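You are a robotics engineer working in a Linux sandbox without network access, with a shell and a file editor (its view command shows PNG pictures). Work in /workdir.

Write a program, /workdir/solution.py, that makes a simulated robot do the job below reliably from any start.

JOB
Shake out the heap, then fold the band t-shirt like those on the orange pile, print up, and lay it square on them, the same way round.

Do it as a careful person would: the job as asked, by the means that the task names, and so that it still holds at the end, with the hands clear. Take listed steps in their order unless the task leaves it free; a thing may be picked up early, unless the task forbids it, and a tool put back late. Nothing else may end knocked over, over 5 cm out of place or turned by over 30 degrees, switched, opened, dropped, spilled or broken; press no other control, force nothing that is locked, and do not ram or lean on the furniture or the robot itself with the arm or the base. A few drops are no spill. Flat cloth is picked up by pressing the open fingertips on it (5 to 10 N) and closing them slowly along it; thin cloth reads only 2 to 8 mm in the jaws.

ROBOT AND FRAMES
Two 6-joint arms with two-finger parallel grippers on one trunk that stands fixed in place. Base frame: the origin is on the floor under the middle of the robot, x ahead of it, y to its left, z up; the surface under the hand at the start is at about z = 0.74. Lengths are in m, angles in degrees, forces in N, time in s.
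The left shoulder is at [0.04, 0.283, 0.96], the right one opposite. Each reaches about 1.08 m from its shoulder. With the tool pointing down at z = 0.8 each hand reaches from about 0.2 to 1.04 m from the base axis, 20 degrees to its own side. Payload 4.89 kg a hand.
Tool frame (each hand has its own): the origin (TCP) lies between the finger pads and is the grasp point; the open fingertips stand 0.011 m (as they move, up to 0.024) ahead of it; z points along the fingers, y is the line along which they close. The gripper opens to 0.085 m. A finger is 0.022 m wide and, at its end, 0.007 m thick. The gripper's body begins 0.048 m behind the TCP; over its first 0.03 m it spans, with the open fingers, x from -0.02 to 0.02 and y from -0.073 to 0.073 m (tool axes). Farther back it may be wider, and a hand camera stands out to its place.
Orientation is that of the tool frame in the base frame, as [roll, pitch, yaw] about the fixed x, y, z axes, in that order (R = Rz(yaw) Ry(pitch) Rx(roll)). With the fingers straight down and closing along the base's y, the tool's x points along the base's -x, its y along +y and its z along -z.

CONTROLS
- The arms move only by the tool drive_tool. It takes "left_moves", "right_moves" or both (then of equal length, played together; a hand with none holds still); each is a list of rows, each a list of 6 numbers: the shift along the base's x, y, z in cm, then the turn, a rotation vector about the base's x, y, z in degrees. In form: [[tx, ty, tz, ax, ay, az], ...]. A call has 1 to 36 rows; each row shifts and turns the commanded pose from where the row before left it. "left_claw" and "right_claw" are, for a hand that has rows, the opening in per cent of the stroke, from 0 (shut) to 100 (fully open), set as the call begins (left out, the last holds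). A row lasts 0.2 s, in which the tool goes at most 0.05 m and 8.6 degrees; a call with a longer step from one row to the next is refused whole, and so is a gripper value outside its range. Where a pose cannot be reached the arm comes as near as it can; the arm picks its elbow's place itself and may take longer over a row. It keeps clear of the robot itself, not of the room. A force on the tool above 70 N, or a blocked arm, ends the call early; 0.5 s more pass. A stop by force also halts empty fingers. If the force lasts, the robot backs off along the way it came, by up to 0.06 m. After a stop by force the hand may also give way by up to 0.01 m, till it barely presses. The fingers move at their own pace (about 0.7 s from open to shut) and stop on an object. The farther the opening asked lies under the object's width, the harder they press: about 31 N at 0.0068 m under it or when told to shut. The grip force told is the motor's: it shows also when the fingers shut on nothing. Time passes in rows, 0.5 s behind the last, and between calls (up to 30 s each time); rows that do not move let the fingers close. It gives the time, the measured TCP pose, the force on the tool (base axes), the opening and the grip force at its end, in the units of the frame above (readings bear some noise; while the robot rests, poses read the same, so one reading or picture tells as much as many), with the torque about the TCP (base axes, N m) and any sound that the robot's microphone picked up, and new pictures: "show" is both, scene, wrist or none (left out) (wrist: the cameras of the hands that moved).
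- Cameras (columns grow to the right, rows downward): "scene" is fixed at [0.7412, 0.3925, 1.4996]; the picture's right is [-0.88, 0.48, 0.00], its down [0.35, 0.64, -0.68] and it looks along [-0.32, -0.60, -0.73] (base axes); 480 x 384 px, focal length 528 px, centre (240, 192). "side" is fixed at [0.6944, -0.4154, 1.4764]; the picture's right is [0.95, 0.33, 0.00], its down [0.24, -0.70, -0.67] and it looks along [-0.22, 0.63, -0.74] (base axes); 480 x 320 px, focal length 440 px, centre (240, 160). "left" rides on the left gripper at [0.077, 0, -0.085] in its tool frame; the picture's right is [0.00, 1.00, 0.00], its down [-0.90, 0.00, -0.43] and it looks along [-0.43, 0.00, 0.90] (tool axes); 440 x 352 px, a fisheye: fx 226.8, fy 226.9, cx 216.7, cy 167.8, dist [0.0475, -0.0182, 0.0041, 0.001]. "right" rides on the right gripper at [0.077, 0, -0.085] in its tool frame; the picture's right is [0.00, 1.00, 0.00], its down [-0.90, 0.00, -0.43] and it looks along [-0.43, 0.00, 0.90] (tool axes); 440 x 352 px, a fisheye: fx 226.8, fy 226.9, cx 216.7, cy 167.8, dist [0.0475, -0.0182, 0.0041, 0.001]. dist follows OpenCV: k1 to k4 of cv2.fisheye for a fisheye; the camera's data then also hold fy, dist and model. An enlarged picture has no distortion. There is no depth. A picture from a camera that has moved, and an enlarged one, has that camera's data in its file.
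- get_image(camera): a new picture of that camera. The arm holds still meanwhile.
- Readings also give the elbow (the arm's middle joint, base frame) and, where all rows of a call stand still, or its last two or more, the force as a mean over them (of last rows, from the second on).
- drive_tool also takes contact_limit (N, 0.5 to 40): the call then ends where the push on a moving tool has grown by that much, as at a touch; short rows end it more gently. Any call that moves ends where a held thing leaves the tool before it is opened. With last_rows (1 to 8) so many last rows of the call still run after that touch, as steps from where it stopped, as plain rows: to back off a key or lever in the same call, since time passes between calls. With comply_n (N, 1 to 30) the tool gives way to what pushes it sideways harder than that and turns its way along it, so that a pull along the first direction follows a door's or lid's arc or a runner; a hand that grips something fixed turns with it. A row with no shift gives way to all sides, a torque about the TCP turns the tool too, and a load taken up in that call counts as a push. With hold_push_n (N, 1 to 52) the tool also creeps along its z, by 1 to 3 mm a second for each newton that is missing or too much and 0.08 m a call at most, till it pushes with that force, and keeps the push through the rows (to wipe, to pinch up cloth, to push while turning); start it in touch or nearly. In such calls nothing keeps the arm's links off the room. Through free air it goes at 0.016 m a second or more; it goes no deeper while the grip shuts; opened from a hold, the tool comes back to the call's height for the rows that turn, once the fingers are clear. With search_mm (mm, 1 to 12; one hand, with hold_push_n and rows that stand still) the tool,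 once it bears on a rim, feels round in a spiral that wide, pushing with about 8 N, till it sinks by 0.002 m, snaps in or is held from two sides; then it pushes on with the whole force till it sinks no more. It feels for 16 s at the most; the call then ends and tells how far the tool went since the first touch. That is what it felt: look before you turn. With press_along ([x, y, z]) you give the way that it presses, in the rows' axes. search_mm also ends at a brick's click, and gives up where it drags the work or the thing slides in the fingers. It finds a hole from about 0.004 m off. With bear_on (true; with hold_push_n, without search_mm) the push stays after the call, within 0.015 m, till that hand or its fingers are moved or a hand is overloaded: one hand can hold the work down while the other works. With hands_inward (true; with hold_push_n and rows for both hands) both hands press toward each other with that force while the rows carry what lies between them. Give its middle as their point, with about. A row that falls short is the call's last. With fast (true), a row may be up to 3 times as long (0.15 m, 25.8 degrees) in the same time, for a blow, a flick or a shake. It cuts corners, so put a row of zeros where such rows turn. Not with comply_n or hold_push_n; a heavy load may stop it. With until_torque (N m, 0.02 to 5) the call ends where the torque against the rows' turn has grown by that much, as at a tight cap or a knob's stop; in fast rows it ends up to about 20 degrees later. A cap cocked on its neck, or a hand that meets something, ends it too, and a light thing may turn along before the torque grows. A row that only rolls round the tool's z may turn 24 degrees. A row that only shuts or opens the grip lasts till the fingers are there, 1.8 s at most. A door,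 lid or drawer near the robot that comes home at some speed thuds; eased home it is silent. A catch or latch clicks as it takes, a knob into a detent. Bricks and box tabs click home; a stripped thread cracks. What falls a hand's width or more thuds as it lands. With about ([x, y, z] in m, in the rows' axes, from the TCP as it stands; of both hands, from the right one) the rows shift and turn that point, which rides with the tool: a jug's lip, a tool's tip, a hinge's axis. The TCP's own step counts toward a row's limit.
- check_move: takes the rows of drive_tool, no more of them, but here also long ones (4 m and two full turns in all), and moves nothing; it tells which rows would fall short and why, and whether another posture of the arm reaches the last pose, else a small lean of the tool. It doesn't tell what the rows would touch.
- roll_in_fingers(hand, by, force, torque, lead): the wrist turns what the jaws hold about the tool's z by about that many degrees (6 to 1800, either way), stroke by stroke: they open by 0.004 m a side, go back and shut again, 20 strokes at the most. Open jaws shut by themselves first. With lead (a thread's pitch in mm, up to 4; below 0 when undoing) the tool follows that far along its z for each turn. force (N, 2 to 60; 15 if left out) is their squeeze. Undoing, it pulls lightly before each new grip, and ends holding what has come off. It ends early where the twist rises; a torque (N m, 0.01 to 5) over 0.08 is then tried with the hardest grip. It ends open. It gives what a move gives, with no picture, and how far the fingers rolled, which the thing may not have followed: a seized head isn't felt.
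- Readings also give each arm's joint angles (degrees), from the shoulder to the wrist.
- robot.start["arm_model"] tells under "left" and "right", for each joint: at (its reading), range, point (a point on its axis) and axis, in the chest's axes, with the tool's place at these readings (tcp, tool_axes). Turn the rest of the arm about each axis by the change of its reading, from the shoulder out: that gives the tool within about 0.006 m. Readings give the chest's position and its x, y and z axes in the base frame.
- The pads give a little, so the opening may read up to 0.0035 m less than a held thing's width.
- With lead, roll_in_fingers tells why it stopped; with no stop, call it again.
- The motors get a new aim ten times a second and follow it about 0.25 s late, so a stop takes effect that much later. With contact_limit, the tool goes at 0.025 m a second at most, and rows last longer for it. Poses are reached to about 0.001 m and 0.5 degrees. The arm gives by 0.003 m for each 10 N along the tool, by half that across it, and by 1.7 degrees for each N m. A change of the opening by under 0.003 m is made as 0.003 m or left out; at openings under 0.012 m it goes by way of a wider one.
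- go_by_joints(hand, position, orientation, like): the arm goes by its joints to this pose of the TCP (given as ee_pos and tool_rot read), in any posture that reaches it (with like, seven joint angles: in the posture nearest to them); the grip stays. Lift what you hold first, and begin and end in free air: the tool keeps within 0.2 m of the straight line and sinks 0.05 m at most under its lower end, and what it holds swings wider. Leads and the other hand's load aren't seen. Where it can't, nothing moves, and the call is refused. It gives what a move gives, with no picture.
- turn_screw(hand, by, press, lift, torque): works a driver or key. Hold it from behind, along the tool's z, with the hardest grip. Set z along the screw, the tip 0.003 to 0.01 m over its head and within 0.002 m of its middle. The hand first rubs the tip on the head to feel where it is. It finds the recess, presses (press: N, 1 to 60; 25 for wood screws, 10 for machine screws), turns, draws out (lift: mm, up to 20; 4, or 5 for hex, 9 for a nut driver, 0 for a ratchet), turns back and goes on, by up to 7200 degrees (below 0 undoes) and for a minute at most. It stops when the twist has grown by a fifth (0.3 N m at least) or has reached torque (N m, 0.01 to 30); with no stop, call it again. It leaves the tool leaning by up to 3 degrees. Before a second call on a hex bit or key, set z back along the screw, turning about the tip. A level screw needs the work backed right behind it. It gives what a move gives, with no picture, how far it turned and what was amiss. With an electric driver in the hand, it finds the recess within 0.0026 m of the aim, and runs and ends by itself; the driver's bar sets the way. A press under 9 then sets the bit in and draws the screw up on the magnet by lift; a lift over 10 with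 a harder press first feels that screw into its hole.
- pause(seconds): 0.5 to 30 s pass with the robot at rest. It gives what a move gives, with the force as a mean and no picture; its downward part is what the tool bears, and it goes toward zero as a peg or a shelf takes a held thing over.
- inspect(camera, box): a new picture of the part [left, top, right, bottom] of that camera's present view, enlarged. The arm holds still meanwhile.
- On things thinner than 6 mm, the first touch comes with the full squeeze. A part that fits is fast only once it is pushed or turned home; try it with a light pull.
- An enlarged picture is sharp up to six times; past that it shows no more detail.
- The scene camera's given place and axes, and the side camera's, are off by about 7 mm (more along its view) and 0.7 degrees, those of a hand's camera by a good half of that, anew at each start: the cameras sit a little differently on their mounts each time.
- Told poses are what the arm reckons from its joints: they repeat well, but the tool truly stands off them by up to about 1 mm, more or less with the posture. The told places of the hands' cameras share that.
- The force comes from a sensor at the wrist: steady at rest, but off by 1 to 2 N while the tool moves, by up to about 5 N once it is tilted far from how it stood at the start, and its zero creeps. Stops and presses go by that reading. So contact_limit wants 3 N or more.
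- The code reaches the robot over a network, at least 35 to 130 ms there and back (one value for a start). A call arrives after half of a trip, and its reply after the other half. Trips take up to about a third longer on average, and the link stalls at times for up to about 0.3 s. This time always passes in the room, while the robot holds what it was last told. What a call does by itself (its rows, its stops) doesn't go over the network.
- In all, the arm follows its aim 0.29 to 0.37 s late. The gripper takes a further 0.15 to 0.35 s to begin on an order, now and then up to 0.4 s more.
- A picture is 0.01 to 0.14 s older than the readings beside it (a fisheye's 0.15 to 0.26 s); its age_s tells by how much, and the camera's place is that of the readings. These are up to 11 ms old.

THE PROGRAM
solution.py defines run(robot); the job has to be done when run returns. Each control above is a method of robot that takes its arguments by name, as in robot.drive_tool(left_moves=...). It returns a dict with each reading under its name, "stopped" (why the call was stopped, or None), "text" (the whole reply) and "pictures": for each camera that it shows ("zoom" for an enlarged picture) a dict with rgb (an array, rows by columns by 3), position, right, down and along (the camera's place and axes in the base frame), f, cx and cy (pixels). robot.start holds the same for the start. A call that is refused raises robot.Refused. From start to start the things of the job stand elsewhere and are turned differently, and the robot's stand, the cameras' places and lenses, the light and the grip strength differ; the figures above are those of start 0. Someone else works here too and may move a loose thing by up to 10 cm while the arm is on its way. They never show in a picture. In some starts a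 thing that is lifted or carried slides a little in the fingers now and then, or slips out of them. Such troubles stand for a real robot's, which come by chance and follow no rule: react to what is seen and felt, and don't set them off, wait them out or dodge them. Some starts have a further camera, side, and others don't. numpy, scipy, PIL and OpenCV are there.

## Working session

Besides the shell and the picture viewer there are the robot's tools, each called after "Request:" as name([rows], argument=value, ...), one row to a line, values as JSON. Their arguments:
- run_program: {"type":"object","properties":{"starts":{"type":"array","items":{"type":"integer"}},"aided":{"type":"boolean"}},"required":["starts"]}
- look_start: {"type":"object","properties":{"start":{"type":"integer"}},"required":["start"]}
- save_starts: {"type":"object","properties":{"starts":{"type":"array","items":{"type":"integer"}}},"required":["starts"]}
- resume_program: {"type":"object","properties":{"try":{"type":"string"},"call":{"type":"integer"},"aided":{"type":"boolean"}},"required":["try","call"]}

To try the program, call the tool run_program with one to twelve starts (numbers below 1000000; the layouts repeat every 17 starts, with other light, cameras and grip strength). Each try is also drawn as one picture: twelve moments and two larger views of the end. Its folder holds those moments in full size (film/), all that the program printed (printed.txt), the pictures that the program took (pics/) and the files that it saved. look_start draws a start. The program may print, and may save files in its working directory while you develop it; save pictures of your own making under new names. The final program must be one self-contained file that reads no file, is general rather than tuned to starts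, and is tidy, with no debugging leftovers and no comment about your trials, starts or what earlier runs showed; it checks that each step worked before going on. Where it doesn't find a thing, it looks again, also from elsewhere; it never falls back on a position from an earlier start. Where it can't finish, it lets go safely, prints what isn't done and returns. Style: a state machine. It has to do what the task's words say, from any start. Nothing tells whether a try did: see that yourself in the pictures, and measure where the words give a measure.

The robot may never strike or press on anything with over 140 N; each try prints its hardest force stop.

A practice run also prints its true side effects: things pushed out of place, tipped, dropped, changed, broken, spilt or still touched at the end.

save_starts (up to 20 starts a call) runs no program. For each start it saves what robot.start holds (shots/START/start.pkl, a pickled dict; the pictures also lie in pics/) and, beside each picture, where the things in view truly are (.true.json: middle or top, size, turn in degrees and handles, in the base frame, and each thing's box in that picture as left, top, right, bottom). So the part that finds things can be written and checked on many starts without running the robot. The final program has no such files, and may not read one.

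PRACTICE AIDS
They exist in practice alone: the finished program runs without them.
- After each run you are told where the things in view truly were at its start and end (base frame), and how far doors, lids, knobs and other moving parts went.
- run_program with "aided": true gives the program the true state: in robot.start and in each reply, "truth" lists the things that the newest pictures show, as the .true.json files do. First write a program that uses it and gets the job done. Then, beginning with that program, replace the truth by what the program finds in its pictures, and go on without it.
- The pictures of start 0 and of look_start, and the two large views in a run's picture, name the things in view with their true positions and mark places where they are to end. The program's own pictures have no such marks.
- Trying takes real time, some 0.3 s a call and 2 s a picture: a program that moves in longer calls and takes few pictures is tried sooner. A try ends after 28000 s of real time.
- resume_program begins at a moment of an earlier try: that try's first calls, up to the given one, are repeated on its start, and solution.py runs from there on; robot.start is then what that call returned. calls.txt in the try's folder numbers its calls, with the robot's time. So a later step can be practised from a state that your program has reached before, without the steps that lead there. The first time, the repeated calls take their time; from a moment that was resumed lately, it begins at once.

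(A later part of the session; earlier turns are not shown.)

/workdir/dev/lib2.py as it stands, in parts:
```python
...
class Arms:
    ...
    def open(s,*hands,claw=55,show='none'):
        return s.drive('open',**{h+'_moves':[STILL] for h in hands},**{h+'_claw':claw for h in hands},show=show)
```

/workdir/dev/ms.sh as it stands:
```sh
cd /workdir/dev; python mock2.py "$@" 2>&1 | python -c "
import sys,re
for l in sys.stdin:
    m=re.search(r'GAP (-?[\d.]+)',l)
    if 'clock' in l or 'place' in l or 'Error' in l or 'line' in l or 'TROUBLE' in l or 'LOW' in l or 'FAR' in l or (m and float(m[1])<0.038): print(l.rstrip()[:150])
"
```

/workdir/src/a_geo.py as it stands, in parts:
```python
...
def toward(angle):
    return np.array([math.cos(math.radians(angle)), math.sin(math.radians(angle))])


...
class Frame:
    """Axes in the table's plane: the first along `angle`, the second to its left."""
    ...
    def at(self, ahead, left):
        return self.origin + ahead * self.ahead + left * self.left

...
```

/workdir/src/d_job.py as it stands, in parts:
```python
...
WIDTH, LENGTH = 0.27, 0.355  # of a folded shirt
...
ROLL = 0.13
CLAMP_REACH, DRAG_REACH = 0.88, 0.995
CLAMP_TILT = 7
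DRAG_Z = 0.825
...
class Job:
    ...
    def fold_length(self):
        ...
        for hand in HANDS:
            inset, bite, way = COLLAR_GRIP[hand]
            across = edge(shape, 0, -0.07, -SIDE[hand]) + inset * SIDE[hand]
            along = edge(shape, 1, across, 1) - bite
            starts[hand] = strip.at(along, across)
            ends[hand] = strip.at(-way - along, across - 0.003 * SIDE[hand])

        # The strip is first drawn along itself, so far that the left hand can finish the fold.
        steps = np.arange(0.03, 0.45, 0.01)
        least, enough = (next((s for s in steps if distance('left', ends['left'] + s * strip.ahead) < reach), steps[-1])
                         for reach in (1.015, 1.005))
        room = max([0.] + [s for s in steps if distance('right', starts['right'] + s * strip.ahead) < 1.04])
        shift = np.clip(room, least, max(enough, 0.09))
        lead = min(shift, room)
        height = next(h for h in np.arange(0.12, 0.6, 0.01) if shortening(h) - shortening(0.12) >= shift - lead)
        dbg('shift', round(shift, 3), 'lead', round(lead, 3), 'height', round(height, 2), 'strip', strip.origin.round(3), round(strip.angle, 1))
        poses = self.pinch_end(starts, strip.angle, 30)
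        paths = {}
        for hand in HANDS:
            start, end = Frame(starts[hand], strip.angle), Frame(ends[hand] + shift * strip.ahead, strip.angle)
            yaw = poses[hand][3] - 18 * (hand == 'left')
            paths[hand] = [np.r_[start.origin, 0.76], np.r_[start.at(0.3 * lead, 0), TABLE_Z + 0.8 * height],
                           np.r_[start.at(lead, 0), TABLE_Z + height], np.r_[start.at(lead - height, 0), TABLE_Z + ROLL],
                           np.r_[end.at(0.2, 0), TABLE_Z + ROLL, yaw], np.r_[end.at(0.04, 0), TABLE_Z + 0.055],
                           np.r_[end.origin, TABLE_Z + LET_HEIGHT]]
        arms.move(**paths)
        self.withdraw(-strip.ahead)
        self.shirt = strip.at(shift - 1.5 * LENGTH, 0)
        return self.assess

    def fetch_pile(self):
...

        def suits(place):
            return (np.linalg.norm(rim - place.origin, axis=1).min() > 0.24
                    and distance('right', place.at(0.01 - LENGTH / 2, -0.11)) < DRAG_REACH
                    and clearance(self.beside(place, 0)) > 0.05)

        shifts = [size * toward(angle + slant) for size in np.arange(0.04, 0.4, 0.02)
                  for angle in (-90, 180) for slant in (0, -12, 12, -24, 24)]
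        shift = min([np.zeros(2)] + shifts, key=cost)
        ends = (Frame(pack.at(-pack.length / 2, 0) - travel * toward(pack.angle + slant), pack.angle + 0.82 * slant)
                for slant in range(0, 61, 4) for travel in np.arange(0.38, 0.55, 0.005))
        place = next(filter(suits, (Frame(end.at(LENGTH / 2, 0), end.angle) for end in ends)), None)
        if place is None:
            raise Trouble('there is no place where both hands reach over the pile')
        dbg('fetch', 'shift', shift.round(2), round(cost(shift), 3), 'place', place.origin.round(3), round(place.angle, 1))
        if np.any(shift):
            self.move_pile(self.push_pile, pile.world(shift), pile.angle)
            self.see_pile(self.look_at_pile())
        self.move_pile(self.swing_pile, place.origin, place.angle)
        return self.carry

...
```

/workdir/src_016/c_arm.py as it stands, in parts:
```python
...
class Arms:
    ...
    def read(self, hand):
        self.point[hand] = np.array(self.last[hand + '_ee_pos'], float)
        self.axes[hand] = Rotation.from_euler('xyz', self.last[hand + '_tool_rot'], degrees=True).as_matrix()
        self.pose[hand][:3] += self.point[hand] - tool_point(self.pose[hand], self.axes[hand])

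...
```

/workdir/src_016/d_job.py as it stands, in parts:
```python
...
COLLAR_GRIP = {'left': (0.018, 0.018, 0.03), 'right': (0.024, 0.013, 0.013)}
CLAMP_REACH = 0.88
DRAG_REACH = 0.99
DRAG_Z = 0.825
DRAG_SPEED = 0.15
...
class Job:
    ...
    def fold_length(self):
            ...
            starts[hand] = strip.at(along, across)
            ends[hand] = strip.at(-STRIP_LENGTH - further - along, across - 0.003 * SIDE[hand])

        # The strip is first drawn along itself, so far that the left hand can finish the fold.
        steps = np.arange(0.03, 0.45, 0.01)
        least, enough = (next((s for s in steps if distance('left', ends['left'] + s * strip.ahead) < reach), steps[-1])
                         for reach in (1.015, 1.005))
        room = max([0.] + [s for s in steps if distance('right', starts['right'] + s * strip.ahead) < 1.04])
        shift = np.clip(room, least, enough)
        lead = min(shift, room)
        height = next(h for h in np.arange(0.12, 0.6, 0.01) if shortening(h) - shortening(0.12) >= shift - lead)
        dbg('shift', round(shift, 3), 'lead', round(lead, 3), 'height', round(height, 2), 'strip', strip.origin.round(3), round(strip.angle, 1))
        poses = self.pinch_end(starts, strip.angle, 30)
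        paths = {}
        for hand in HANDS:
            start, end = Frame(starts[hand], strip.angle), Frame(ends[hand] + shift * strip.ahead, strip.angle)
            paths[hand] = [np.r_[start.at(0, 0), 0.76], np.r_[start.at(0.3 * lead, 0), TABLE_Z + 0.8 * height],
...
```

```bash
cd /workdir && python - <<'E'
p='/workdir/src/d_job.py'; s=open(p).read()
s=s.replace("shift = np.clip(room, least, max(enough, 0.09))","shift = np.clip(room, least, enough)")
s=s.replace("steps = np.arange(0.03, 0.45, 0.01)","steps = np.arange(0.02, 0.45, 0.01)")
s=s.replace("""            yaw = poses[hand][3] - 18 * (hand == 'left')
""","""            angles = poses[hand][3:] + np.array([-18, END_TILT]) * (hand == 'left')
""").replace("TABLE_Z + ROLL, yaw]","TABLE_Z + ROLL, angles]")
s=s.replace("CLAMP_REACH, DRAG_REACH = 0.88, 0.995\n","CLAMP_REACH = 0.88\nEND_TILT = 22\n")
s=s.replace("def suits(place):","def suits(place, reach):").replace("< DRAG_REACH","< reach")
s=s.replace("""        ends = (Frame(pack.at(-pack.length / 2, 0) - travel * toward(pack.angle + slant), pack.angle + 0.82 * slant)
                for slant in range(0, 61, 4) for travel in np.arange(0.38, 0.55, 0.005))
        place = next(filter(suits, (Frame(end.at(LENGTH / 2, 0), end.angle) for end in ends)), None)
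""","""        ends = [Frame(pack.at(-pack.length / 2, 0) - travel * toward(pack.angle + slant), pack.angle + 0.82 * slant)
                for slant in range(0, 33, 4) for travel in np.arange(0.38, 0.5, 0.005)]
        places = [Frame(end.at(LENGTH / 2, 0), end.angle) for end in ends]
        place = next((place for reach in (1., 1.02, 1.04) for place in places if suits(place, reach)), None)
""")
open(p,'w').write(s)
E
sh dev/build.sh; sh dev/ms.sh 0 2 3 4 5 6 7 8 9 10 11 12 13 14 15 16 | cut -c1-110 | uniq; cd dev; python mock2.py 16 12 | grep shift; cat log.txt | cut -c1-150 | sed -n '50,110p' | grep -v '^\[' 
```

```text
0 clock 170.4 cpu 1.8
    * fetch shift [ 0.   -0.08] 0.08 place [0.585 0.231] -86.0
2 clock 172.4 cpu 1.7
    * fetch shift [ 0.   -0.04] 0.04 place [0.636 0.283] -86.0
    [78] finish/return_pile/swing_pile ... ff 0 GAP 0.036 (0, 4)
3 clock 173.1 cpu 1.6
    * fetch shift [-0.01 -0.06] 0.072 place [0.628 0.337] -75.8
4 clock 171.9 cpu 1.6
    * fetch shift [ 0.   -0.04] 0.04 place [0.58  0.235] -85.9
5 clock 153.0 cpu 1.5
    * fetch shift [0. 0.] 0.0 place [0.632 0.279] -86.0
    [73] finish/return_pile/swing_pile ... ff 0 GAP 0.037 (0, 4)
6 clock 174.9 cpu 1.6
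    * fetch shift [ 0.   -0.14] 0.14 place [0.627 0.33 ] -76.4
7 clock 172.4 cpu 1.7
    * fetch shift [ 0.   -0.18] 0.18 place [0.596 0.327] -86.0
    [59] fetch_pile/move_pile/swing_pi ... ff 0 GAP 0.037 (0, 4)
    [78] finish/return_pile/swing_pile ... ff 0 GAP 0.035 (0, 4)
8 clock 174.2 cpu 1.6
    * fetch shift [ 0.   -0.18] 0.18 place [0.644 0.291] -86.0
    [78] finish/return_pile/swing_pile ... ff 0 GAP 0.034 (0, 4)
9 clock 175.9 cpu 1.6
    * fetch shift [ 0.   -0.12] 0.12 place [0.597 0.248] -86.0
10 clock 177.2 cpu 1.6
    * fetch shift [-0.05 -0.22] 0.266 place [0.612 0.338] -78.9
11 clock 169.9 cpu 1.6
    * fetch shift [ 0.   -0.06] 0.06 place [0.628 0.345] -75.9
12 clock 171.9 cpu 1.7
    * fetch shift [ 0.   -0.16] 0.16 place [0.568 0.371] -72.9
    [78] finish/return_pile/swing_pile ... ff 0 GAP 0.035 (0, 4)
13 clock 174.8 cpu 1.7
    [40] fold_length n20 clk 74.0 (+4. ... ff 20 GAP 0.037 (0, 4)
    * fetch shift [ 0.   -0.22] 0.22 place [0.581 0.337] -82.7
    [59] fetch_pile/move_pile/swing_pi ... ff 0 GAP 0.033 (0, 4)
    [78] finish/return_pile/swing_pile ... ff 0 GAP 0.031 (0, 4)
14 clock 155.2 cpu 1.5
    * fetch shift [0. 0.] 0.0 place [0.632 0.279] -86.0
    [73] finish/return_pile/swing_pile ... ff 0 GAP 0.037 (0, 4)
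15 clock 176.1 cpu 1.7
    * fetch shift [ 0.   -0.14] 0.14 place [0.597 0.248] -86.0
16 clock 172.5 cpu 1.7
    * fetch shift [-0.08  0.  ] 0.08 place [0.611 0.381] -67.8
    * shift 0.27 lead 0.27 height 0.12 strip [0.712 0.244] 99.4
    * fetch shift [-0.08  0.  ] 0.08 place [0.611 0.381] -67.8
    * shift 0.02 lead 0.02 height 0.12 strip [0.641 0.473] 93.9
    * fetch shift [ 0.   -0.16] 0.16 place [0.568 0.371] -72.9
   * shift 0.02 lead 0.02 height 0.12 strip [0.641 0.473] 93.9
   * changed 0.0
   * changed 0.0
   * pile [0.448 0.671] -2.7 (array([0.447, 0.672]), -3.0, np.float64(0.34), np.float64(0.263))
   * assess -86.1 0.359 0.282 0.965 True
   * pack -86.1 0.353 0.277 0.965 [ 0.142 -0.001]
   * pile [0.447 0.672] -3.0 (array([0.448, 0.672]), -2.7, np.float64(0.341), np.float64(0.264))
   * fetch shift [ 0.   -0.16] 0.16 place [0.568 0.371] -72.9
   * pile [0.44  0.512] -2.7 (array([0.44 , 0.511]), -2.7, np.float64(0.341), np.float64(0.264))
   * pile [0.568 0.371] -72.9 (array([0.571, 0.359]), -72.8, np.float64(0.338), np.float64(0.262))
   * pack -86.0 0.35 0.277 0.964 [ 0.141 -0.   ]
   * carry
   * changed 0.0
   * changed 0.005
   * laid over [-0.01  -0.006] label [ 0.006 -0.004] -0.3
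   * pile [0.571 0.359] -72.8 (array([0.569, 0.357]), -72.5, np.float64(0.33), np.float64(0.254))
```

```bash
cd /workdir && ls && wc -l src/* && cat src/a_geo.py src/b_see.py
```

```text
dev
pics
runs
shots
solution.py
src
src_006
src_010
src_013
src_016
start0
   88 src/a_geo.py
  190 src/b_see.py
  254 src/c_arm.py
  597 src/d_job.py
 1129 total
"""Shake out the t-shirt, fold it like those on the pile and lay it on them."""
import contextlib
import math

import cv2
import numpy as np
from scipy.spatial.transform import Rotation

HANDS = ('left', 'right')
TABLE_Z = 0.74
PILE_Z = 0.779


class Trouble(Exception):
    """A step did not work."""


class Moved(Trouble):
    """The cloth no longer lies where it was seen."""


# ---------------------------------------------------------------- plane geometry

def unit(v):
    v = np.asarray(v, float)
    return v / (np.linalg.norm(v) + 1e-12)


def heading(v):
    return math.degrees(math.atan2(v[1], v[0]))


def toward(angle):
    return np.array([math.cos(math.radians(angle)), math.sin(math.radians(angle))])


def wrap(angle):
    return (angle + 180) % 360 - 180


def left_of(v):
    return np.array([-v[1], v[0]])


def extreme(points, direction):
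    return points[np.argmax(points @ np.asarray(direction, float))]


class Frame:
    """Axes in the table's plane: the first along `angle`, the second to its left."""

    def __init__(self, origin, angle):
        self.place(origin, angle)

    def place(self, origin, angle):
        self.origin = np.asarray(origin, float)
        self.angle = angle
        self.ahead = toward(angle)
        self.left = left_of(self.ahead)

    def at(self, ahead, left):
        return self.origin + ahead * self.ahead + left * self.left

    def world(self, points):
        return self.origin + np.asarray(points) @ np.array([self.ahead, self.left])

    def local(self, points):
        return (np.asarray(points) - self.origin) @ np.array([self.ahead, self.left]).T

    def pose(self, ahead, left, z, yaw=0., tilt=0.):
        return np.r_[self.at(ahead, left), z, self.angle + yaw, tilt]


class Box(Frame):
    """The smallest rectangle round some points, with its first axis nearest to `direction`."""

    def __init__(self, points, direction):
        centre, _, angle = cv2.minAreaRect(np.float32(points * 1000))
        angle = max((angle + 90 * k for k in range(4)), key=lambda a: toward(a) @ direction)
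        super().__init__(np.array(centre) / 1000, wrap(angle))
        self.length, self.width = np.ptp(self.local(points), axis=0)
        self.fill = cv2.contourArea(np.float32(points)) / (self.length * self.width)

    def corners(self, margin=0.):
        half = np.array([self.length, self.width]) / 2 + margin
        return self.world(half * [[1, 1], [1, -1], [-1, -1], [-1, 1]])


# ---------------------------------------------------------------- seeing

CELL = 0.003

# Half of the flat shirt's outline, from the middle of the neck: (toward the collar, sideways).
NECK = [(-0.020, 0.), (-0.016, 0.045), (0., 0.080)]
SHOULDER, CUFF_TOP, CUFF_LOW = (-0.060, 0.214), (-0.163, 0.384), (-0.280, 0.310)
ARMPIT, HEM = (-0.273, 0.260), (-0.685, 0.250)
SLEEVE = [NECK[2], SHOULDER, CUFF_TOP, CUFF_LOW, ARMPIT]
COLLAR = [(a, -b) for a, b in NECK[:0:-1]] + NECK[:2]
UPPER_SIDE = COLLAR + SLEEVE
WHOLE_SIDE = UPPER_SIDE + [(-0.36, 0.250), HEM, (HEM[0], 0.)]


def project(pic, points):
    """Pixel columns and rows of base-frame points, and whether the picture shows them."""
    d = points - np.asarray(pic['position'])
    x, y, z = (d @ np.asarray(pic[axis]) for axis in ('right', 'down', 'along'))
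    r = np.hypot(x, y) + 1e-9
    t = np.arctan2(r, z)
    if pic.get('model') == 'fisheye':
        k = pic['dist']
        scale = t * (1 + t * t * np.polyval(k[::-1], t * t)) / r
    else:
        scale = 1 / np.maximum(z, 1e-3)
    col = pic['cx'] + pic['f'] * scale * x
    row = pic['cy'] + pic.get('fy', pic['f']) * scale * y
    rows, cols = np.shape(pic['rgb'])[:2]
    return col, row, (t < 1.05) & (col > 0) & (row > 0) & (col < cols - 1) & (row < rows - 1)


class View:
    """A picture redrawn from straight above, on the plane at height z."""

    def __init__(self, pic, centre, half=0.55, z=TABLE_Z + 0.005):
        self.corner = np.asarray(centre[:2], float) - half
        steps = np.arange(0, 2 * half, CELL)
        x, y = np.meshgrid(self.corner[0] + steps, self.corner[1] + steps)
        self.grid = np.dstack([x, y])
        col, row, shown = project(pic, np.dstack([x, y, np.full_like(x, z)]))
        rgb = cv2.remap(np.float32(pic['rgb']), np.float32(col), np.float32(row), cv2.INTER_LINEAR)
        logs = np.log(cv2.GaussianBlur(rgb, (0, 0), 0.8) + 6)
        self.red = logs[..., 0] - logs[..., 2]
        self.green = logs[..., 1] - logs[..., 2]
        self.light = logs.mean(axis=2)
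        self.shown = shown
        self.clear = shown & (row < 1.13 * pic['cy'])  # a hand's fingers hide the rows below
        orange = np.uint8(shown & (self.red > 0.62) & (self.green > 0.25))
        self.orange = cv2.morphologyEx(orange, cv2.MORPH_OPEN, np.ones((3, 3)))

    def cells(self, points):
        return np.int32(np.round((np.asarray(points) - self.corner) / CELL))

    def sample(self, image, points):
        cell = np.clip(self.cells(points), 0, len(image) - 1)
        return image[cell[..., 1], cell[..., 0]]

    def filled(self, outline):
        return cv2.fillPoly(np.zeros_like(self.orange), [self.cells(outline)], 1)

    def outlines(self, without=None):
        """Outlines of the orange things, the largest first, leaving out a polygon."""
        mask = self.orange if without is None else self.orange & (1 - self.filled(without))
        found = cv2.findContours(mask, cv2.RETR_EXTERNAL, cv2.CHAIN_APPROX_NONE)[0]
        found = sorted(found, key=cv2.contourArea, reverse=True)
        return [c[:, 0] * CELL + self.corner for c in found if cv2.contourArea(c) * CELL ** 2 > 0.012]

    def label(self, outline):
        """The points of the print's white label within an outline."""
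        inside = cv2.erode(self.filled(outline), np.ones((5, 5))) > 0
        cloth = inside & (self.orange > 0)
        if not cloth.any():
            return np.zeros((0, 2))
        return self.grid[inside & (self.red < 0.45) & (self.light > np.median(self.light[cloth]) + 0.15)]

    def depth(self, outline):
        """Each cell's distance from an outline, positive inside."""
        mask = self.filled(outline)
        inner, outer = (cv2.distanceTransform(m, cv2.DIST_L2, 5) for m in (mask, 1 - mask))
        return (inner - outer) * CELL


def centroid(outline):
    m = cv2.moments(np.float32(outline * 1000))
    return np.array([m['m10'], m['m01']]) / m['m00'] / 1000


def edge(points, axis, place, sign, spread=0.006):
    """How far an outline reaches across `axis`, to the side `sign`, at a place along it."""
    near = points[abs(points[:, axis] - place) < spread, 1 - axis]
    if not len(near):
        raise Trouble('the shirt is not shaped as expected')
    return sign * np.max(sign * near)


def edge_line(points, places, sign):
    """A straight line through one long side of an outline."""
    return np.poly1d(np.polyfit(places, [edge(points, 0, place, sign) for place in places], 1))


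def straightened(outline, direction):
    """The rectangle round a folded shirt, set on the line midway between its long sides."""
    box = Box(outline, direction)
    shape = box.local(outline)
    places = np.linspace(0.05 - box.length / 2, box.length / 2 - 0.075, 14)
    middle = (edge_line(shape, places, 1) + edge_line(shape, places, -1)) / 2
    box.place(box.at(0, middle(0)), box.angle + math.degrees(middle[1]))
    return box


def changed(before, now, point):
    """The share of the area round a point in which two views disagree about the cloth."""
    near = now.clear & (np.linalg.norm(now.grid - point, axis=2) < 0.06)
    slack = np.ones((9, 9))
    was_cloth = before.sample(cv2.erode(before.orange, slack), now.grid) > 0
    was_bare = before.sample(cv2.dilate(before.orange, slack), now.grid) == 0
    wrong = np.where(now.orange > 0, was_bare, was_cloth)
    return wrong[near].mean() if near.any() else 0.


def fit_shape(view, outline, shape, side=1):
    """Lay a part of the flat shirt's edge on an outline. Gives the neck's frame and the misfit."""
    corners = np.array(shape)
    probes, wanted = [], []
    for a, b in zip(corners, corners[1:]):
        inward = left_of(unit(b - a))
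        for point in np.linspace(a, b, max(2, int(np.linalg.norm(b - a) / 0.025) + 1), endpoint=False):
            probes += [point + 0.008 * inward, point - 0.008 * inward]
            wanted += [0.008, -0.008]
    probes = np.array(probes) * [1, side]
    middle = probes.mean(axis=0)
    depth = view.depth(outline)
    centre, angle = centroid(outline), 0.
    for reach, step, swing, turn in ((0.3, 0.02, 180, 8), (0.024, 0.006, 8, 2), (0.006, 0.002, 2, 0.5)):
        shifts = np.arange(-reach, reach + 1e-6, step)
        places = centre + np.dstack(np.meshgrid(shifts, shifts)).reshape(-1, 1, 2)
        tries = []
        for a in angle + np.arange(-swing, swing + 1e-6, turn):
            found = view.sample(depth, places + Frame((0, 0), a).world(probes - middle))
            cost = np.minimum(abs(found - wanted), 0.03).mean(axis=1)
            tries.append((cost.min(), a, cost.argmin()))
        misfit, angle, best = min(tries)
        centre = places[best, 0]
    return Frame(centre - Frame((0, 0), angle).world(middle), wrap(angle)), misfit


def find_pile(view, near, without=None):
    """The rectangle of the folded shirts nearest to a place, pointing to their collar."""
    boxes = []
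    for outline in view.outlines(without):
        label = view.label(outline)
        if len(label) * CELL ** 2 > 0.002:
            boxes.append(Box(outline, centroid(outline) - label.mean(axis=0)))
    boxes = [box for box in boxes if 0.3 < box.length < 0.42 and 0.23 < box.width < 0.33 and box.fill > 0.8]
    return min(boxes, key=lambda box: np.linalg.norm(box.origin - near), default=None)


def find_table(view, heap, pile):
    """The frame of the work place: on the table's front edge, pointing to the back."""
    cloth = view.filled(heap) | view.orange
    grown = cv2.dilate(cloth, np.ones((9, 9))) > 0
    ring = (cv2.dilate(view.filled(heap), np.ones((31, 31))) > 0) & ~grown & view.shown
    red, green, light = (channel - np.median(channel[ring]) for channel in (view.red, view.green, view.light))
    top = view.shown & (cv2.GaussianBlur(red, (0, 0), 1.5) < 0.09) & (abs(green) < 0.2) & (light > -0.55)
    top = cv2.morphologyEx(np.uint8(top | grown), cv2.MORPH_CLOSE, np.ones((3, 3)))
    top = cv2.morphologyEx(top, cv2.MORPH_OPEN, np.ones((15, 15)))
    parts = cv2.connectedComponents(top)[1]
    middle = centroid(heap)
    top = np.uint8(parts == view.sample(parts, middle))
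    rim = (top > cv2.erode(top, np.ones((3, 3)))) & (cv2.erode(np.uint8(view.shown), np.ones((7, 7))) > 0)
    rim = view.grid[rim]

    def straightness(angle):
        local = Frame(middle, angle).local(rim)
        return sum((np.histogram(c, np.arange(-1, 1, 0.008))[0] ** 2).sum() for c in local.T)

    angle = max(np.arange(0, 90, 0.5), key=straightness)
    axes = max((Frame(middle, angle + 90 * k) for k in range(4)), key=lambda f: f.left @ (pile.origin - middle))

    def room(starts, direction):
        steps = np.arange(0, 0.6, CELL)[:, None]
        return np.median([np.argmin(view.sample(top, s + steps * direction)) for s in starts]) * CELL

    end = -room([axes.at(a, 0) for a in np.linspace(-0.12, 0.06, 7)], -axes.left)
    front = -room([axes.at(0, end + b) for b in np.linspace(0.05, 0.25, 7)], -axes.ahead)
    if end > -0.1 or front > -0.1:
        return None
    return Frame(axes.at(front, end + 0.4), wrap(axes.angle))
```

```bash
cd /workdir && cat src/c_arm.py; cat dev/build.sh dev/hook.py dev/var.py
```

```text
# ---------------------------------------------------------------- arms
# A pose is [x, y, z, yaw, tilt] of the shut fingertips. At yaw 0 the fingers close along the base's y;
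# tilt tips them forward. Near the ends of its reach a hand also leans away from or toward its arm's base.

UP = np.array([0., 0., 1.])
RAISE = np.array([0., 0., 1., 0., 0.])
STILL = [0.] * 6
TIP = 0.0232
SIDE = {'left': 1, 'right': -1}
BASE = {hand: np.array([0.06, 0.42 * side, 0.96]) for hand, side in SIDE.items()}
LONGEST, NEAREST = 0.798, 0.31
PINCH_CLAW = 55
SQUEEZE = 15


def turning(axis, degrees):
    return cv2.Rodrigues(np.asarray(axis, float) * math.radians(degrees))[0]


def tool_axes(hand, pose, lean=0.):
    out = unit(pose[:2] - BASE[hand][:2])
    return (turning([out[1], -out[0], 0], lean) @ turning(UP, pose[3]) @ turning([0, -1, 0], pose[4])
            @ np.diag([-1., 1., -1.]))


def tool_point(pose, axes):
    return pose[:3] - TIP * axes[:, 2] + UP * (0.011 * abs(axes[2, 0]) + 0.025 * abs(axes[2, 1]))


def joints(hand, pose, axes):
    """The end of the forearm and the wrist, from the arm's base, and the axis of shoulder and elbow."""
    wrist = tool_point(pose, axes) - 0.242 * axes[:, 2] - BASE[hand]
    plane = heading(wrist) + SIDE[hand] * math.degrees(math.asin(min(1., 0.134 / math.hypot(*wrist[:2]))))
    normal = SIDE[hand] * np.r_[toward(plane - 90), 0]
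    return wrist - 0.134 * normal - 0.1 * SIDE[hand] * unit(np.cross(normal, axes[:, 2])), wrist, normal


def extension(hand, pose, lean=0.):
    """How far the arm has to stretch, and how far its wrist is from the axis of its base."""
    forearm_end, wrist, _ = joints(hand, pose, tool_axes(hand, pose, lean))
    return np.linalg.norm(forearm_end), math.hypot(*wrist[:2])


def arm_body(hand, pose):
    """Balls (x, y, z, radius) that cover an arm."""
    axes = tool_axes(hand, pose, lean_for(hand, pose))
    tool = tool_point(pose, axes) - BASE[hand]
    forearm_end, wrist, normal = joints(hand, pose, axes)
    along, stretch = unit(forearm_end), min(np.linalg.norm(forearm_end), 0.816)
    foot = (0.425 ** 2 - 0.392 ** 2 + stretch ** 2) / (2 * stretch)
    elbow = foot * along + math.sqrt(0.425 ** 2 - foot ** 2) * unit(UP - along[2] * along)
    links = [(0.138 * normal, elbow + 0.138 * normal, 0.06), (elbow, forearm_end, 0.055),
             (forearm_end - 0.04 * normal, forearm_end + 0.134 * normal, 0.045),
             (1.5 * (forearm_end + 0.134 * normal) - 0.5 * wrist, wrist, 0.045),
             (wrist - 0.05 * axes[:, 2], tool - 0.08 * axes[:, 2], 0.048),
             (tool + axes @ [0.09, 0, -0.11], tool + axes @ [-0.04, 0, -0.13], 0.03),
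             (tool - 0.06 * axes[:, 2], tool, 0.025), (-0.16 * UP, 0 * UP, 0.075)]
    return np.vstack([np.linspace(np.r_[a + BASE[hand], r], np.r_[b + BASE[hand], r], 9) for a, b, r in links])


def clearance(poses):
    """The room between the two arms."""
    left, right = (arm_body(hand, poses[hand]) for hand in HANDS)
    return np.min(np.linalg.norm(left[:, None, :3] - right[:, :3], axis=2) - left[:, None, 3] - right[:, 3])


def distance(hand, point):
    return np.linalg.norm(point[..., :2] - BASE[hand][:2], axis=-1)


def lean_for(hand, pose):
    """The least lean with which a pose lies within the arm's reach."""
    stretch, radius = extension(hand, pose)
    if radius < NEAREST:
        return next((a for a in range(-2, -50, -2) if extension(hand, pose, a)[1] >= NEAREST), -50)
    best = (stretch, 0)
    for lean in range(3, 112, 3):
        if best[0] < LONGEST:
            break
        best = min(best, (extension(hand, pose, lean)[0], lean))
    return best[1]


def pinch_pose(hand, point, yaw, tilt=0., z=TABLE_Z):
    """A pose within reach, near the asked one, in which both fingertips meet the table together."""
    off = wrap(yaw - heading(point - BASE[hand][:2]))
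    forward = 1 if abs(off) < 90 else -1
    spare = abs(off) if forward > 0 else 180 - abs(off)
    choices = []
    for swing in range(0, 91, 10):
        for extra in range(-35, 36, 5):
            pose = np.r_[point, z, yaw - np.sign(off) * forward * min(swing, spare), tilt + extra]
            stretch, radius = extension(hand, pose)
            if stretch < LONGEST and radius >= NEAREST and abs(pose[4]) <= 36:
                choices.append((swing + abs(extra), pose))
        if choices and min(cost for cost, _ in choices) <= swing + 10:
            break
    if not choices:
        raise Trouble('the cloth is out of reach')
    return min(choices, key=lambda choice: choice[0])[1]


def look_pose(hand, point, z, yaw):
    """A pose at height z whose camera has the point in the middle of its clear view."""
    pose = np.r_[point, z, yaw, 0.]
    for _ in range(8):
        axes = tool_axes(hand, pose, lean_for(hand, pose))
        camera = tool_point(pose, axes) + axes @ [0.077, 0, -0.085]
        ray = axes @ [-0.165, 0, 0.986]
        seen = camera + ray * (TABLE_Z - camera[2]) / min(ray[2], -0.5)
        pose[:2] += 0.4 * (point - seen[:2])
    return pose


class Arms:
    """Moves the hands along paths of poses and keeps track of what they hold."""

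    def __init__(self, robot):
        self.robot = robot
        self.last = robot.start
        self.holding = set()
        self.point, self.axes, self.pose, self.lean = {}, {}, {}, {}
        for hand in HANDS:
            self.pose[hand] = np.zeros(5)
            self.read(hand)
            self.pose[hand][3] = heading(self.axes[hand][:, 1]) - 90
            self.lean[hand] = 0

    def read(self, hand):
        self.point[hand] = np.array(self.last[hand + '_ee_pos'], float)
        self.axes[hand] = Rotation.from_euler('xyz', self.last[hand + '_tool_rot'], degrees=True).as_matrix()
        self.pose[hand][:3] += self.point[hand] - tool_point(self.pose[hand], self.axes[hand])

    def rows(self, paths, speed):
        """Rows that lead the hands through their poses together. A pose may leave out its last numbers."""
        scale = 3 if speed > 0.245 else 1
        rows = {hand: [] for hand in paths}
        for index in range(max(map(len, paths.values()))):
            goals, leans, count = {}, {}, 1
            for hand, path in paths.items():
                goal = self.pose[hand].copy()
                if index < len(path):
                    goal[:len(path[index])] = path[index]
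                goals[hand], leans[hand] = goal, lean_for(hand, goal)
                change = np.r_[goal - self.pose[hand], leans[hand] - self.lean[hand]]
                count = max(count, math.ceil(np.linalg.norm(change[:3]) / (0.2 * speed) - 1e-6),
                            math.ceil(np.linalg.norm(change[3:]) / (8.2 * scale)))
            for share in np.arange(1, count + 1) / count:
                steps = {}
                for hand in paths:
                    pose = self.pose[hand] + share * (goals[hand] - self.pose[hand])
                    lean = self.lean[hand] + share * (leans[hand] - self.lean[hand])
                    needed = lean_for(hand, pose)
                    if needed:
                        lean = max(lean, needed) if needed > 0 else min(lean, needed)
                    axes = tool_axes(hand, pose, lean)
                    point = tool_point(pose, axes)
                    turn = Rotation.from_matrix(axes @ self.axes[hand].T).as_rotvec(degrees=True)
                    steps[hand] = np.r_[100 * (point - self.point[hand]), turn]
                    self.point[hand], self.axes[hand] = point, axes
                size = max(max(np.linalg.norm(s[:3]) / 4.99, np.linalg.norm(s[3:]) / 8.55) for s in steps.values())
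                parts = max(1, math.ceil(size / scale))
                for hand in paths:
                    rows[hand] += [np.round(steps[hand] / parts, 4).tolist()] * parts
            self.pose.update(goals)
            self.lean.update(leans)
        return rows

    def drive(self, rows, claw=None, **options):
        if claw is not None:
            options.update({hand + '_claw': claw for hand in rows if hand not in self.holding})
        self.last = self.robot.drive_tool(**{hand + '_moves': rows[hand] for hand in rows}, **options)
        return self.last

    def move(self, speed=0.24, rest=0, claw=None, look=False, press=False, contact_limit=None, **paths):
        """Go along the paths; `claw` is for the empty hands. Gives the moved hands' pictures if asked."""
        rows = {hand: moves + [STILL] * rest for hand, moves in self.rows(paths, speed).items()}
        goals = {hand: [self.pose[hand].copy()] for hand in paths}
        options = {'contact_limit': contact_limit} if contact_limit else {'fast': speed > 0.245}
        count = max(map(len, rows.values()))
        for first in range(0, count, 36):
            show = 'wrist' if look and first + 36 >= count else 'none'
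            reply = self.drive({hand: rows[hand][first:first + 36] for hand in rows}, claw, show=show, **options)
            if reply['stopped']:
                break
        miss = max(np.linalg.norm(self.point[hand] - reply[hand + '_ee_pos']) for hand in paths)
        if reply['stopped'] or miss > (0.02 if press else 0.003):
            for hand in paths:
                self.read(hand)
        self.check_hold()
        if contact_limit or not (reply['stopped'] or miss > 0.02):
            return reply.get('pictures')
        if speed > 0.245 and not self.holding & set(paths):
            return self.move(0.2, 1, claw, look, **goals)
        raise Trouble('a move ended early')

    def squeeze_and_carry(self, middle, shift, turn):
        """Press both hands on what lies between them, and shift it and turn it about its middle."""
        count = math.ceil(max(np.linalg.norm(shift) / 0.02, abs(turn) / 5, 1))
        rows = [STILL] * 6 + [np.r_[100 * shift / count, 0, 0, 0, turn / count].tolist()] * count + [STILL]
        self.drive({hand: rows for hand in HANDS}, hold_push_n=SQUEEZE, hands_inward=True,
                   about=np.r_[middle - self.point['right'][:2], 0].tolist())
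        for hand in HANDS:
            self.pose[hand][3] += turn
            self.read(hand)

    def gripped(self, hand):
        return self.last[hand + '_opening'] >= 0.0006

    def check_hold(self):
        lost = {hand for hand in self.holding if not self.gripped(hand)}
        self.holding -= lost
        if lost:
            raise Trouble('the cloth is not in the fingers')

    def claws(self, hands, claw):
        self.drive({hand: [STILL] for hand in hands}, claw)

    def release(self, *hands, claw=PINCH_CLAW):
        self.holding -= set(hands)
        self.claws(hands, claw)

    def pinch(self, poses, view, middle, firm=False):
        """Pinch up the cloth at the poses, provided that it still lies as in the view.

        A hand that comes up empty tries again a little nearer to the cloth's middle.
        """
        pictures = self.move(0.55, claw=PINCH_CLAW, look=True,
                             **{hand: [pose + 0.07 * RAISE] for hand, pose in poses.items()})
        if min(changed(view, View(pictures[hand], pose, 0.07), pose[:2]) for hand, pose in poses.items()) > 0.25:
            raise Moved('the cloth was moved')
        for hand in poses:
            self.read(hand)
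        empty = dict(poses)
        for _ in range(3):
            self.move(press=True, **{hand: [pose + h * RAISE for h in (0.02, 0.005, 0)] for hand, pose in empty.items()})
            self.claws(empty, 0)
            weak = [hand for hand in empty if self.gripped(hand) and self.last[hand + '_finger_force'] < 8]
            if firm and weak:
                self.move(press=True, **{hand: [empty[hand] + 0.003 * RAISE] for hand in weak})
                self.claws(weak, 17)
                self.claws(weak, 0)
            self.holding |= {hand for hand in empty if self.gripped(hand)}
            empty = {hand: pose for hand, pose in empty.items() if hand not in self.holding}
            if not empty:
                return
            self.move(rest=2, claw=PINCH_CLAW, **{hand: [pose + 0.03 * RAISE] for hand, pose in empty.items()})
            empty = {hand: pose + np.r_[0.008 * unit(middle - pose[:2]), -0.001, 0, 0] for hand, pose in empty.items()}
        raise Trouble('the cloth could not be pinched up')

    def span(self):
        return np.linalg.norm(self.pose['left'][:3] - self.pose['right'][:3])


cd /workdir; cat src/a_geo.py src/b_see.py src/c_arm.py src/d_job.py dev/hook.py dev/var.py > solution.py


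# ---- development hooks
import time
LOG=open('log.txt','w'); DEV={}
LAY={0:0.2172,1:-0.0494,2:0.1049,3:0.1436,4:0.1371,5:0.0835,6:0.1151,7:0.3316,8:0.3356,9:0.1293,10:0.4488,11:0.1902,12:0.4494,13:0.2977,14:0.1028,15:0.2201,16:0.1841}
def log(*a): print(*a,file=LOG,flush=True)
def dbg(*a,zoom=None,say=False,scene=False):
    log('   *',*a)
    if say: print(*a)
    if scene: DEV['robot'].get_image(camera='scene')
    if zoom: DEV['robot'].inspect(camera=zoom,box=[70,0,370,220])
class Spy:
    def __init__(s,r): s.r=r; s.start=r.start; s.Refused=r.Refused; s.n=0; s.clock=r.start['clock']
    def __getattr__(s,name):
        def call(**kw):
            import sys
            t=time.time(); r=getattr(s.r,name)(**kw); s.n+=1; f=sys._getframe(1); tags=[]
            while f and f.f_code.co_name not in ('run','_run'):
                if f.f_code.co_name not in ('drive','move'): tags.append(f.f_code.co_name)
                f=f.f_back
            o=f"[{s.n}] {'/'.join(tags[::-1])}"
            if name=='drive_tool':
                o+=f" n{len(kw.get('left_moves') or kw.get('right_moves'))} clk {r['clock']} (+{r['clock']-s.clock:.1f}) real {time.time()-t:.0f}"; s.clock=r['clock']
                if r['stopped']: o+=' STOP '+r['stopped'][:120]
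                for h in HANDS:
                    if h+'_moves' in kw: o+=f" | {h[0]} {r[h+'_ee_pos']} F{r[h+'_ft_force']} op {r[h+'_opening']} ff {r[h+'_finger_force']}"+(f" J{r[h+'_joint angles']}" if r['stopped'] and h+'_joint angles' in r else '')
            else: o+=' '+name
            if name in ('drive_tool','check_move'): o+=' '+' '.join(l for l in r['text'].split('\n') if not l.startswith(('clock','left_','right_','chest','stopped')) and 'joints allow' not in l)
            for x in r.get('truth',[]) if r.get('pictures') else []:
                if 'pile' in x['name'] or 'folded' in x['name']: o+='\n      P '+str({a:b for a,b in x.items() if a not in ('box',)})
                if x['name']=='band t-shirt': o+='\n      T '+str({a:b for a,b in x.items() if a not in ('name','box')})
            log(o); return r
        return call
REJ=[]
def REJECT(k):
    if k in REJ: REJ.remove(k); log('   * REJECT',k); return True
    return False
_changed=changed
def changed(*a):
    v=_changed(*a); log('   * changed',round(float(v),3)); return v
_drive=Arms.drive
def drive(s,rows,claw=None,**o):
    import sys
    if sys._getframe(2).f_code.co_name in('fold_length','carry') and len(s.holding)==2 and not o.get('fast'):
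        try:
            r=s.robot.check_move(**{h+'_moves':rows[h] for h in rows})
        except Exception as e: log('check_move',e)
    return _drive(s,rows,claw,**o)
Arms.drive=drive
_run=run
def run(robot):
    y=robot.start['left_ee_pos'][1]; k=min(LAY,key=lambda k:abs(LAY[k]-y))
    globals().update(VAR.get(k,{})); log('layout',k,VAR.get(k)); DEV['robot']=Spy(robot)
    _run(DEV['robot'])
VAR={}
```

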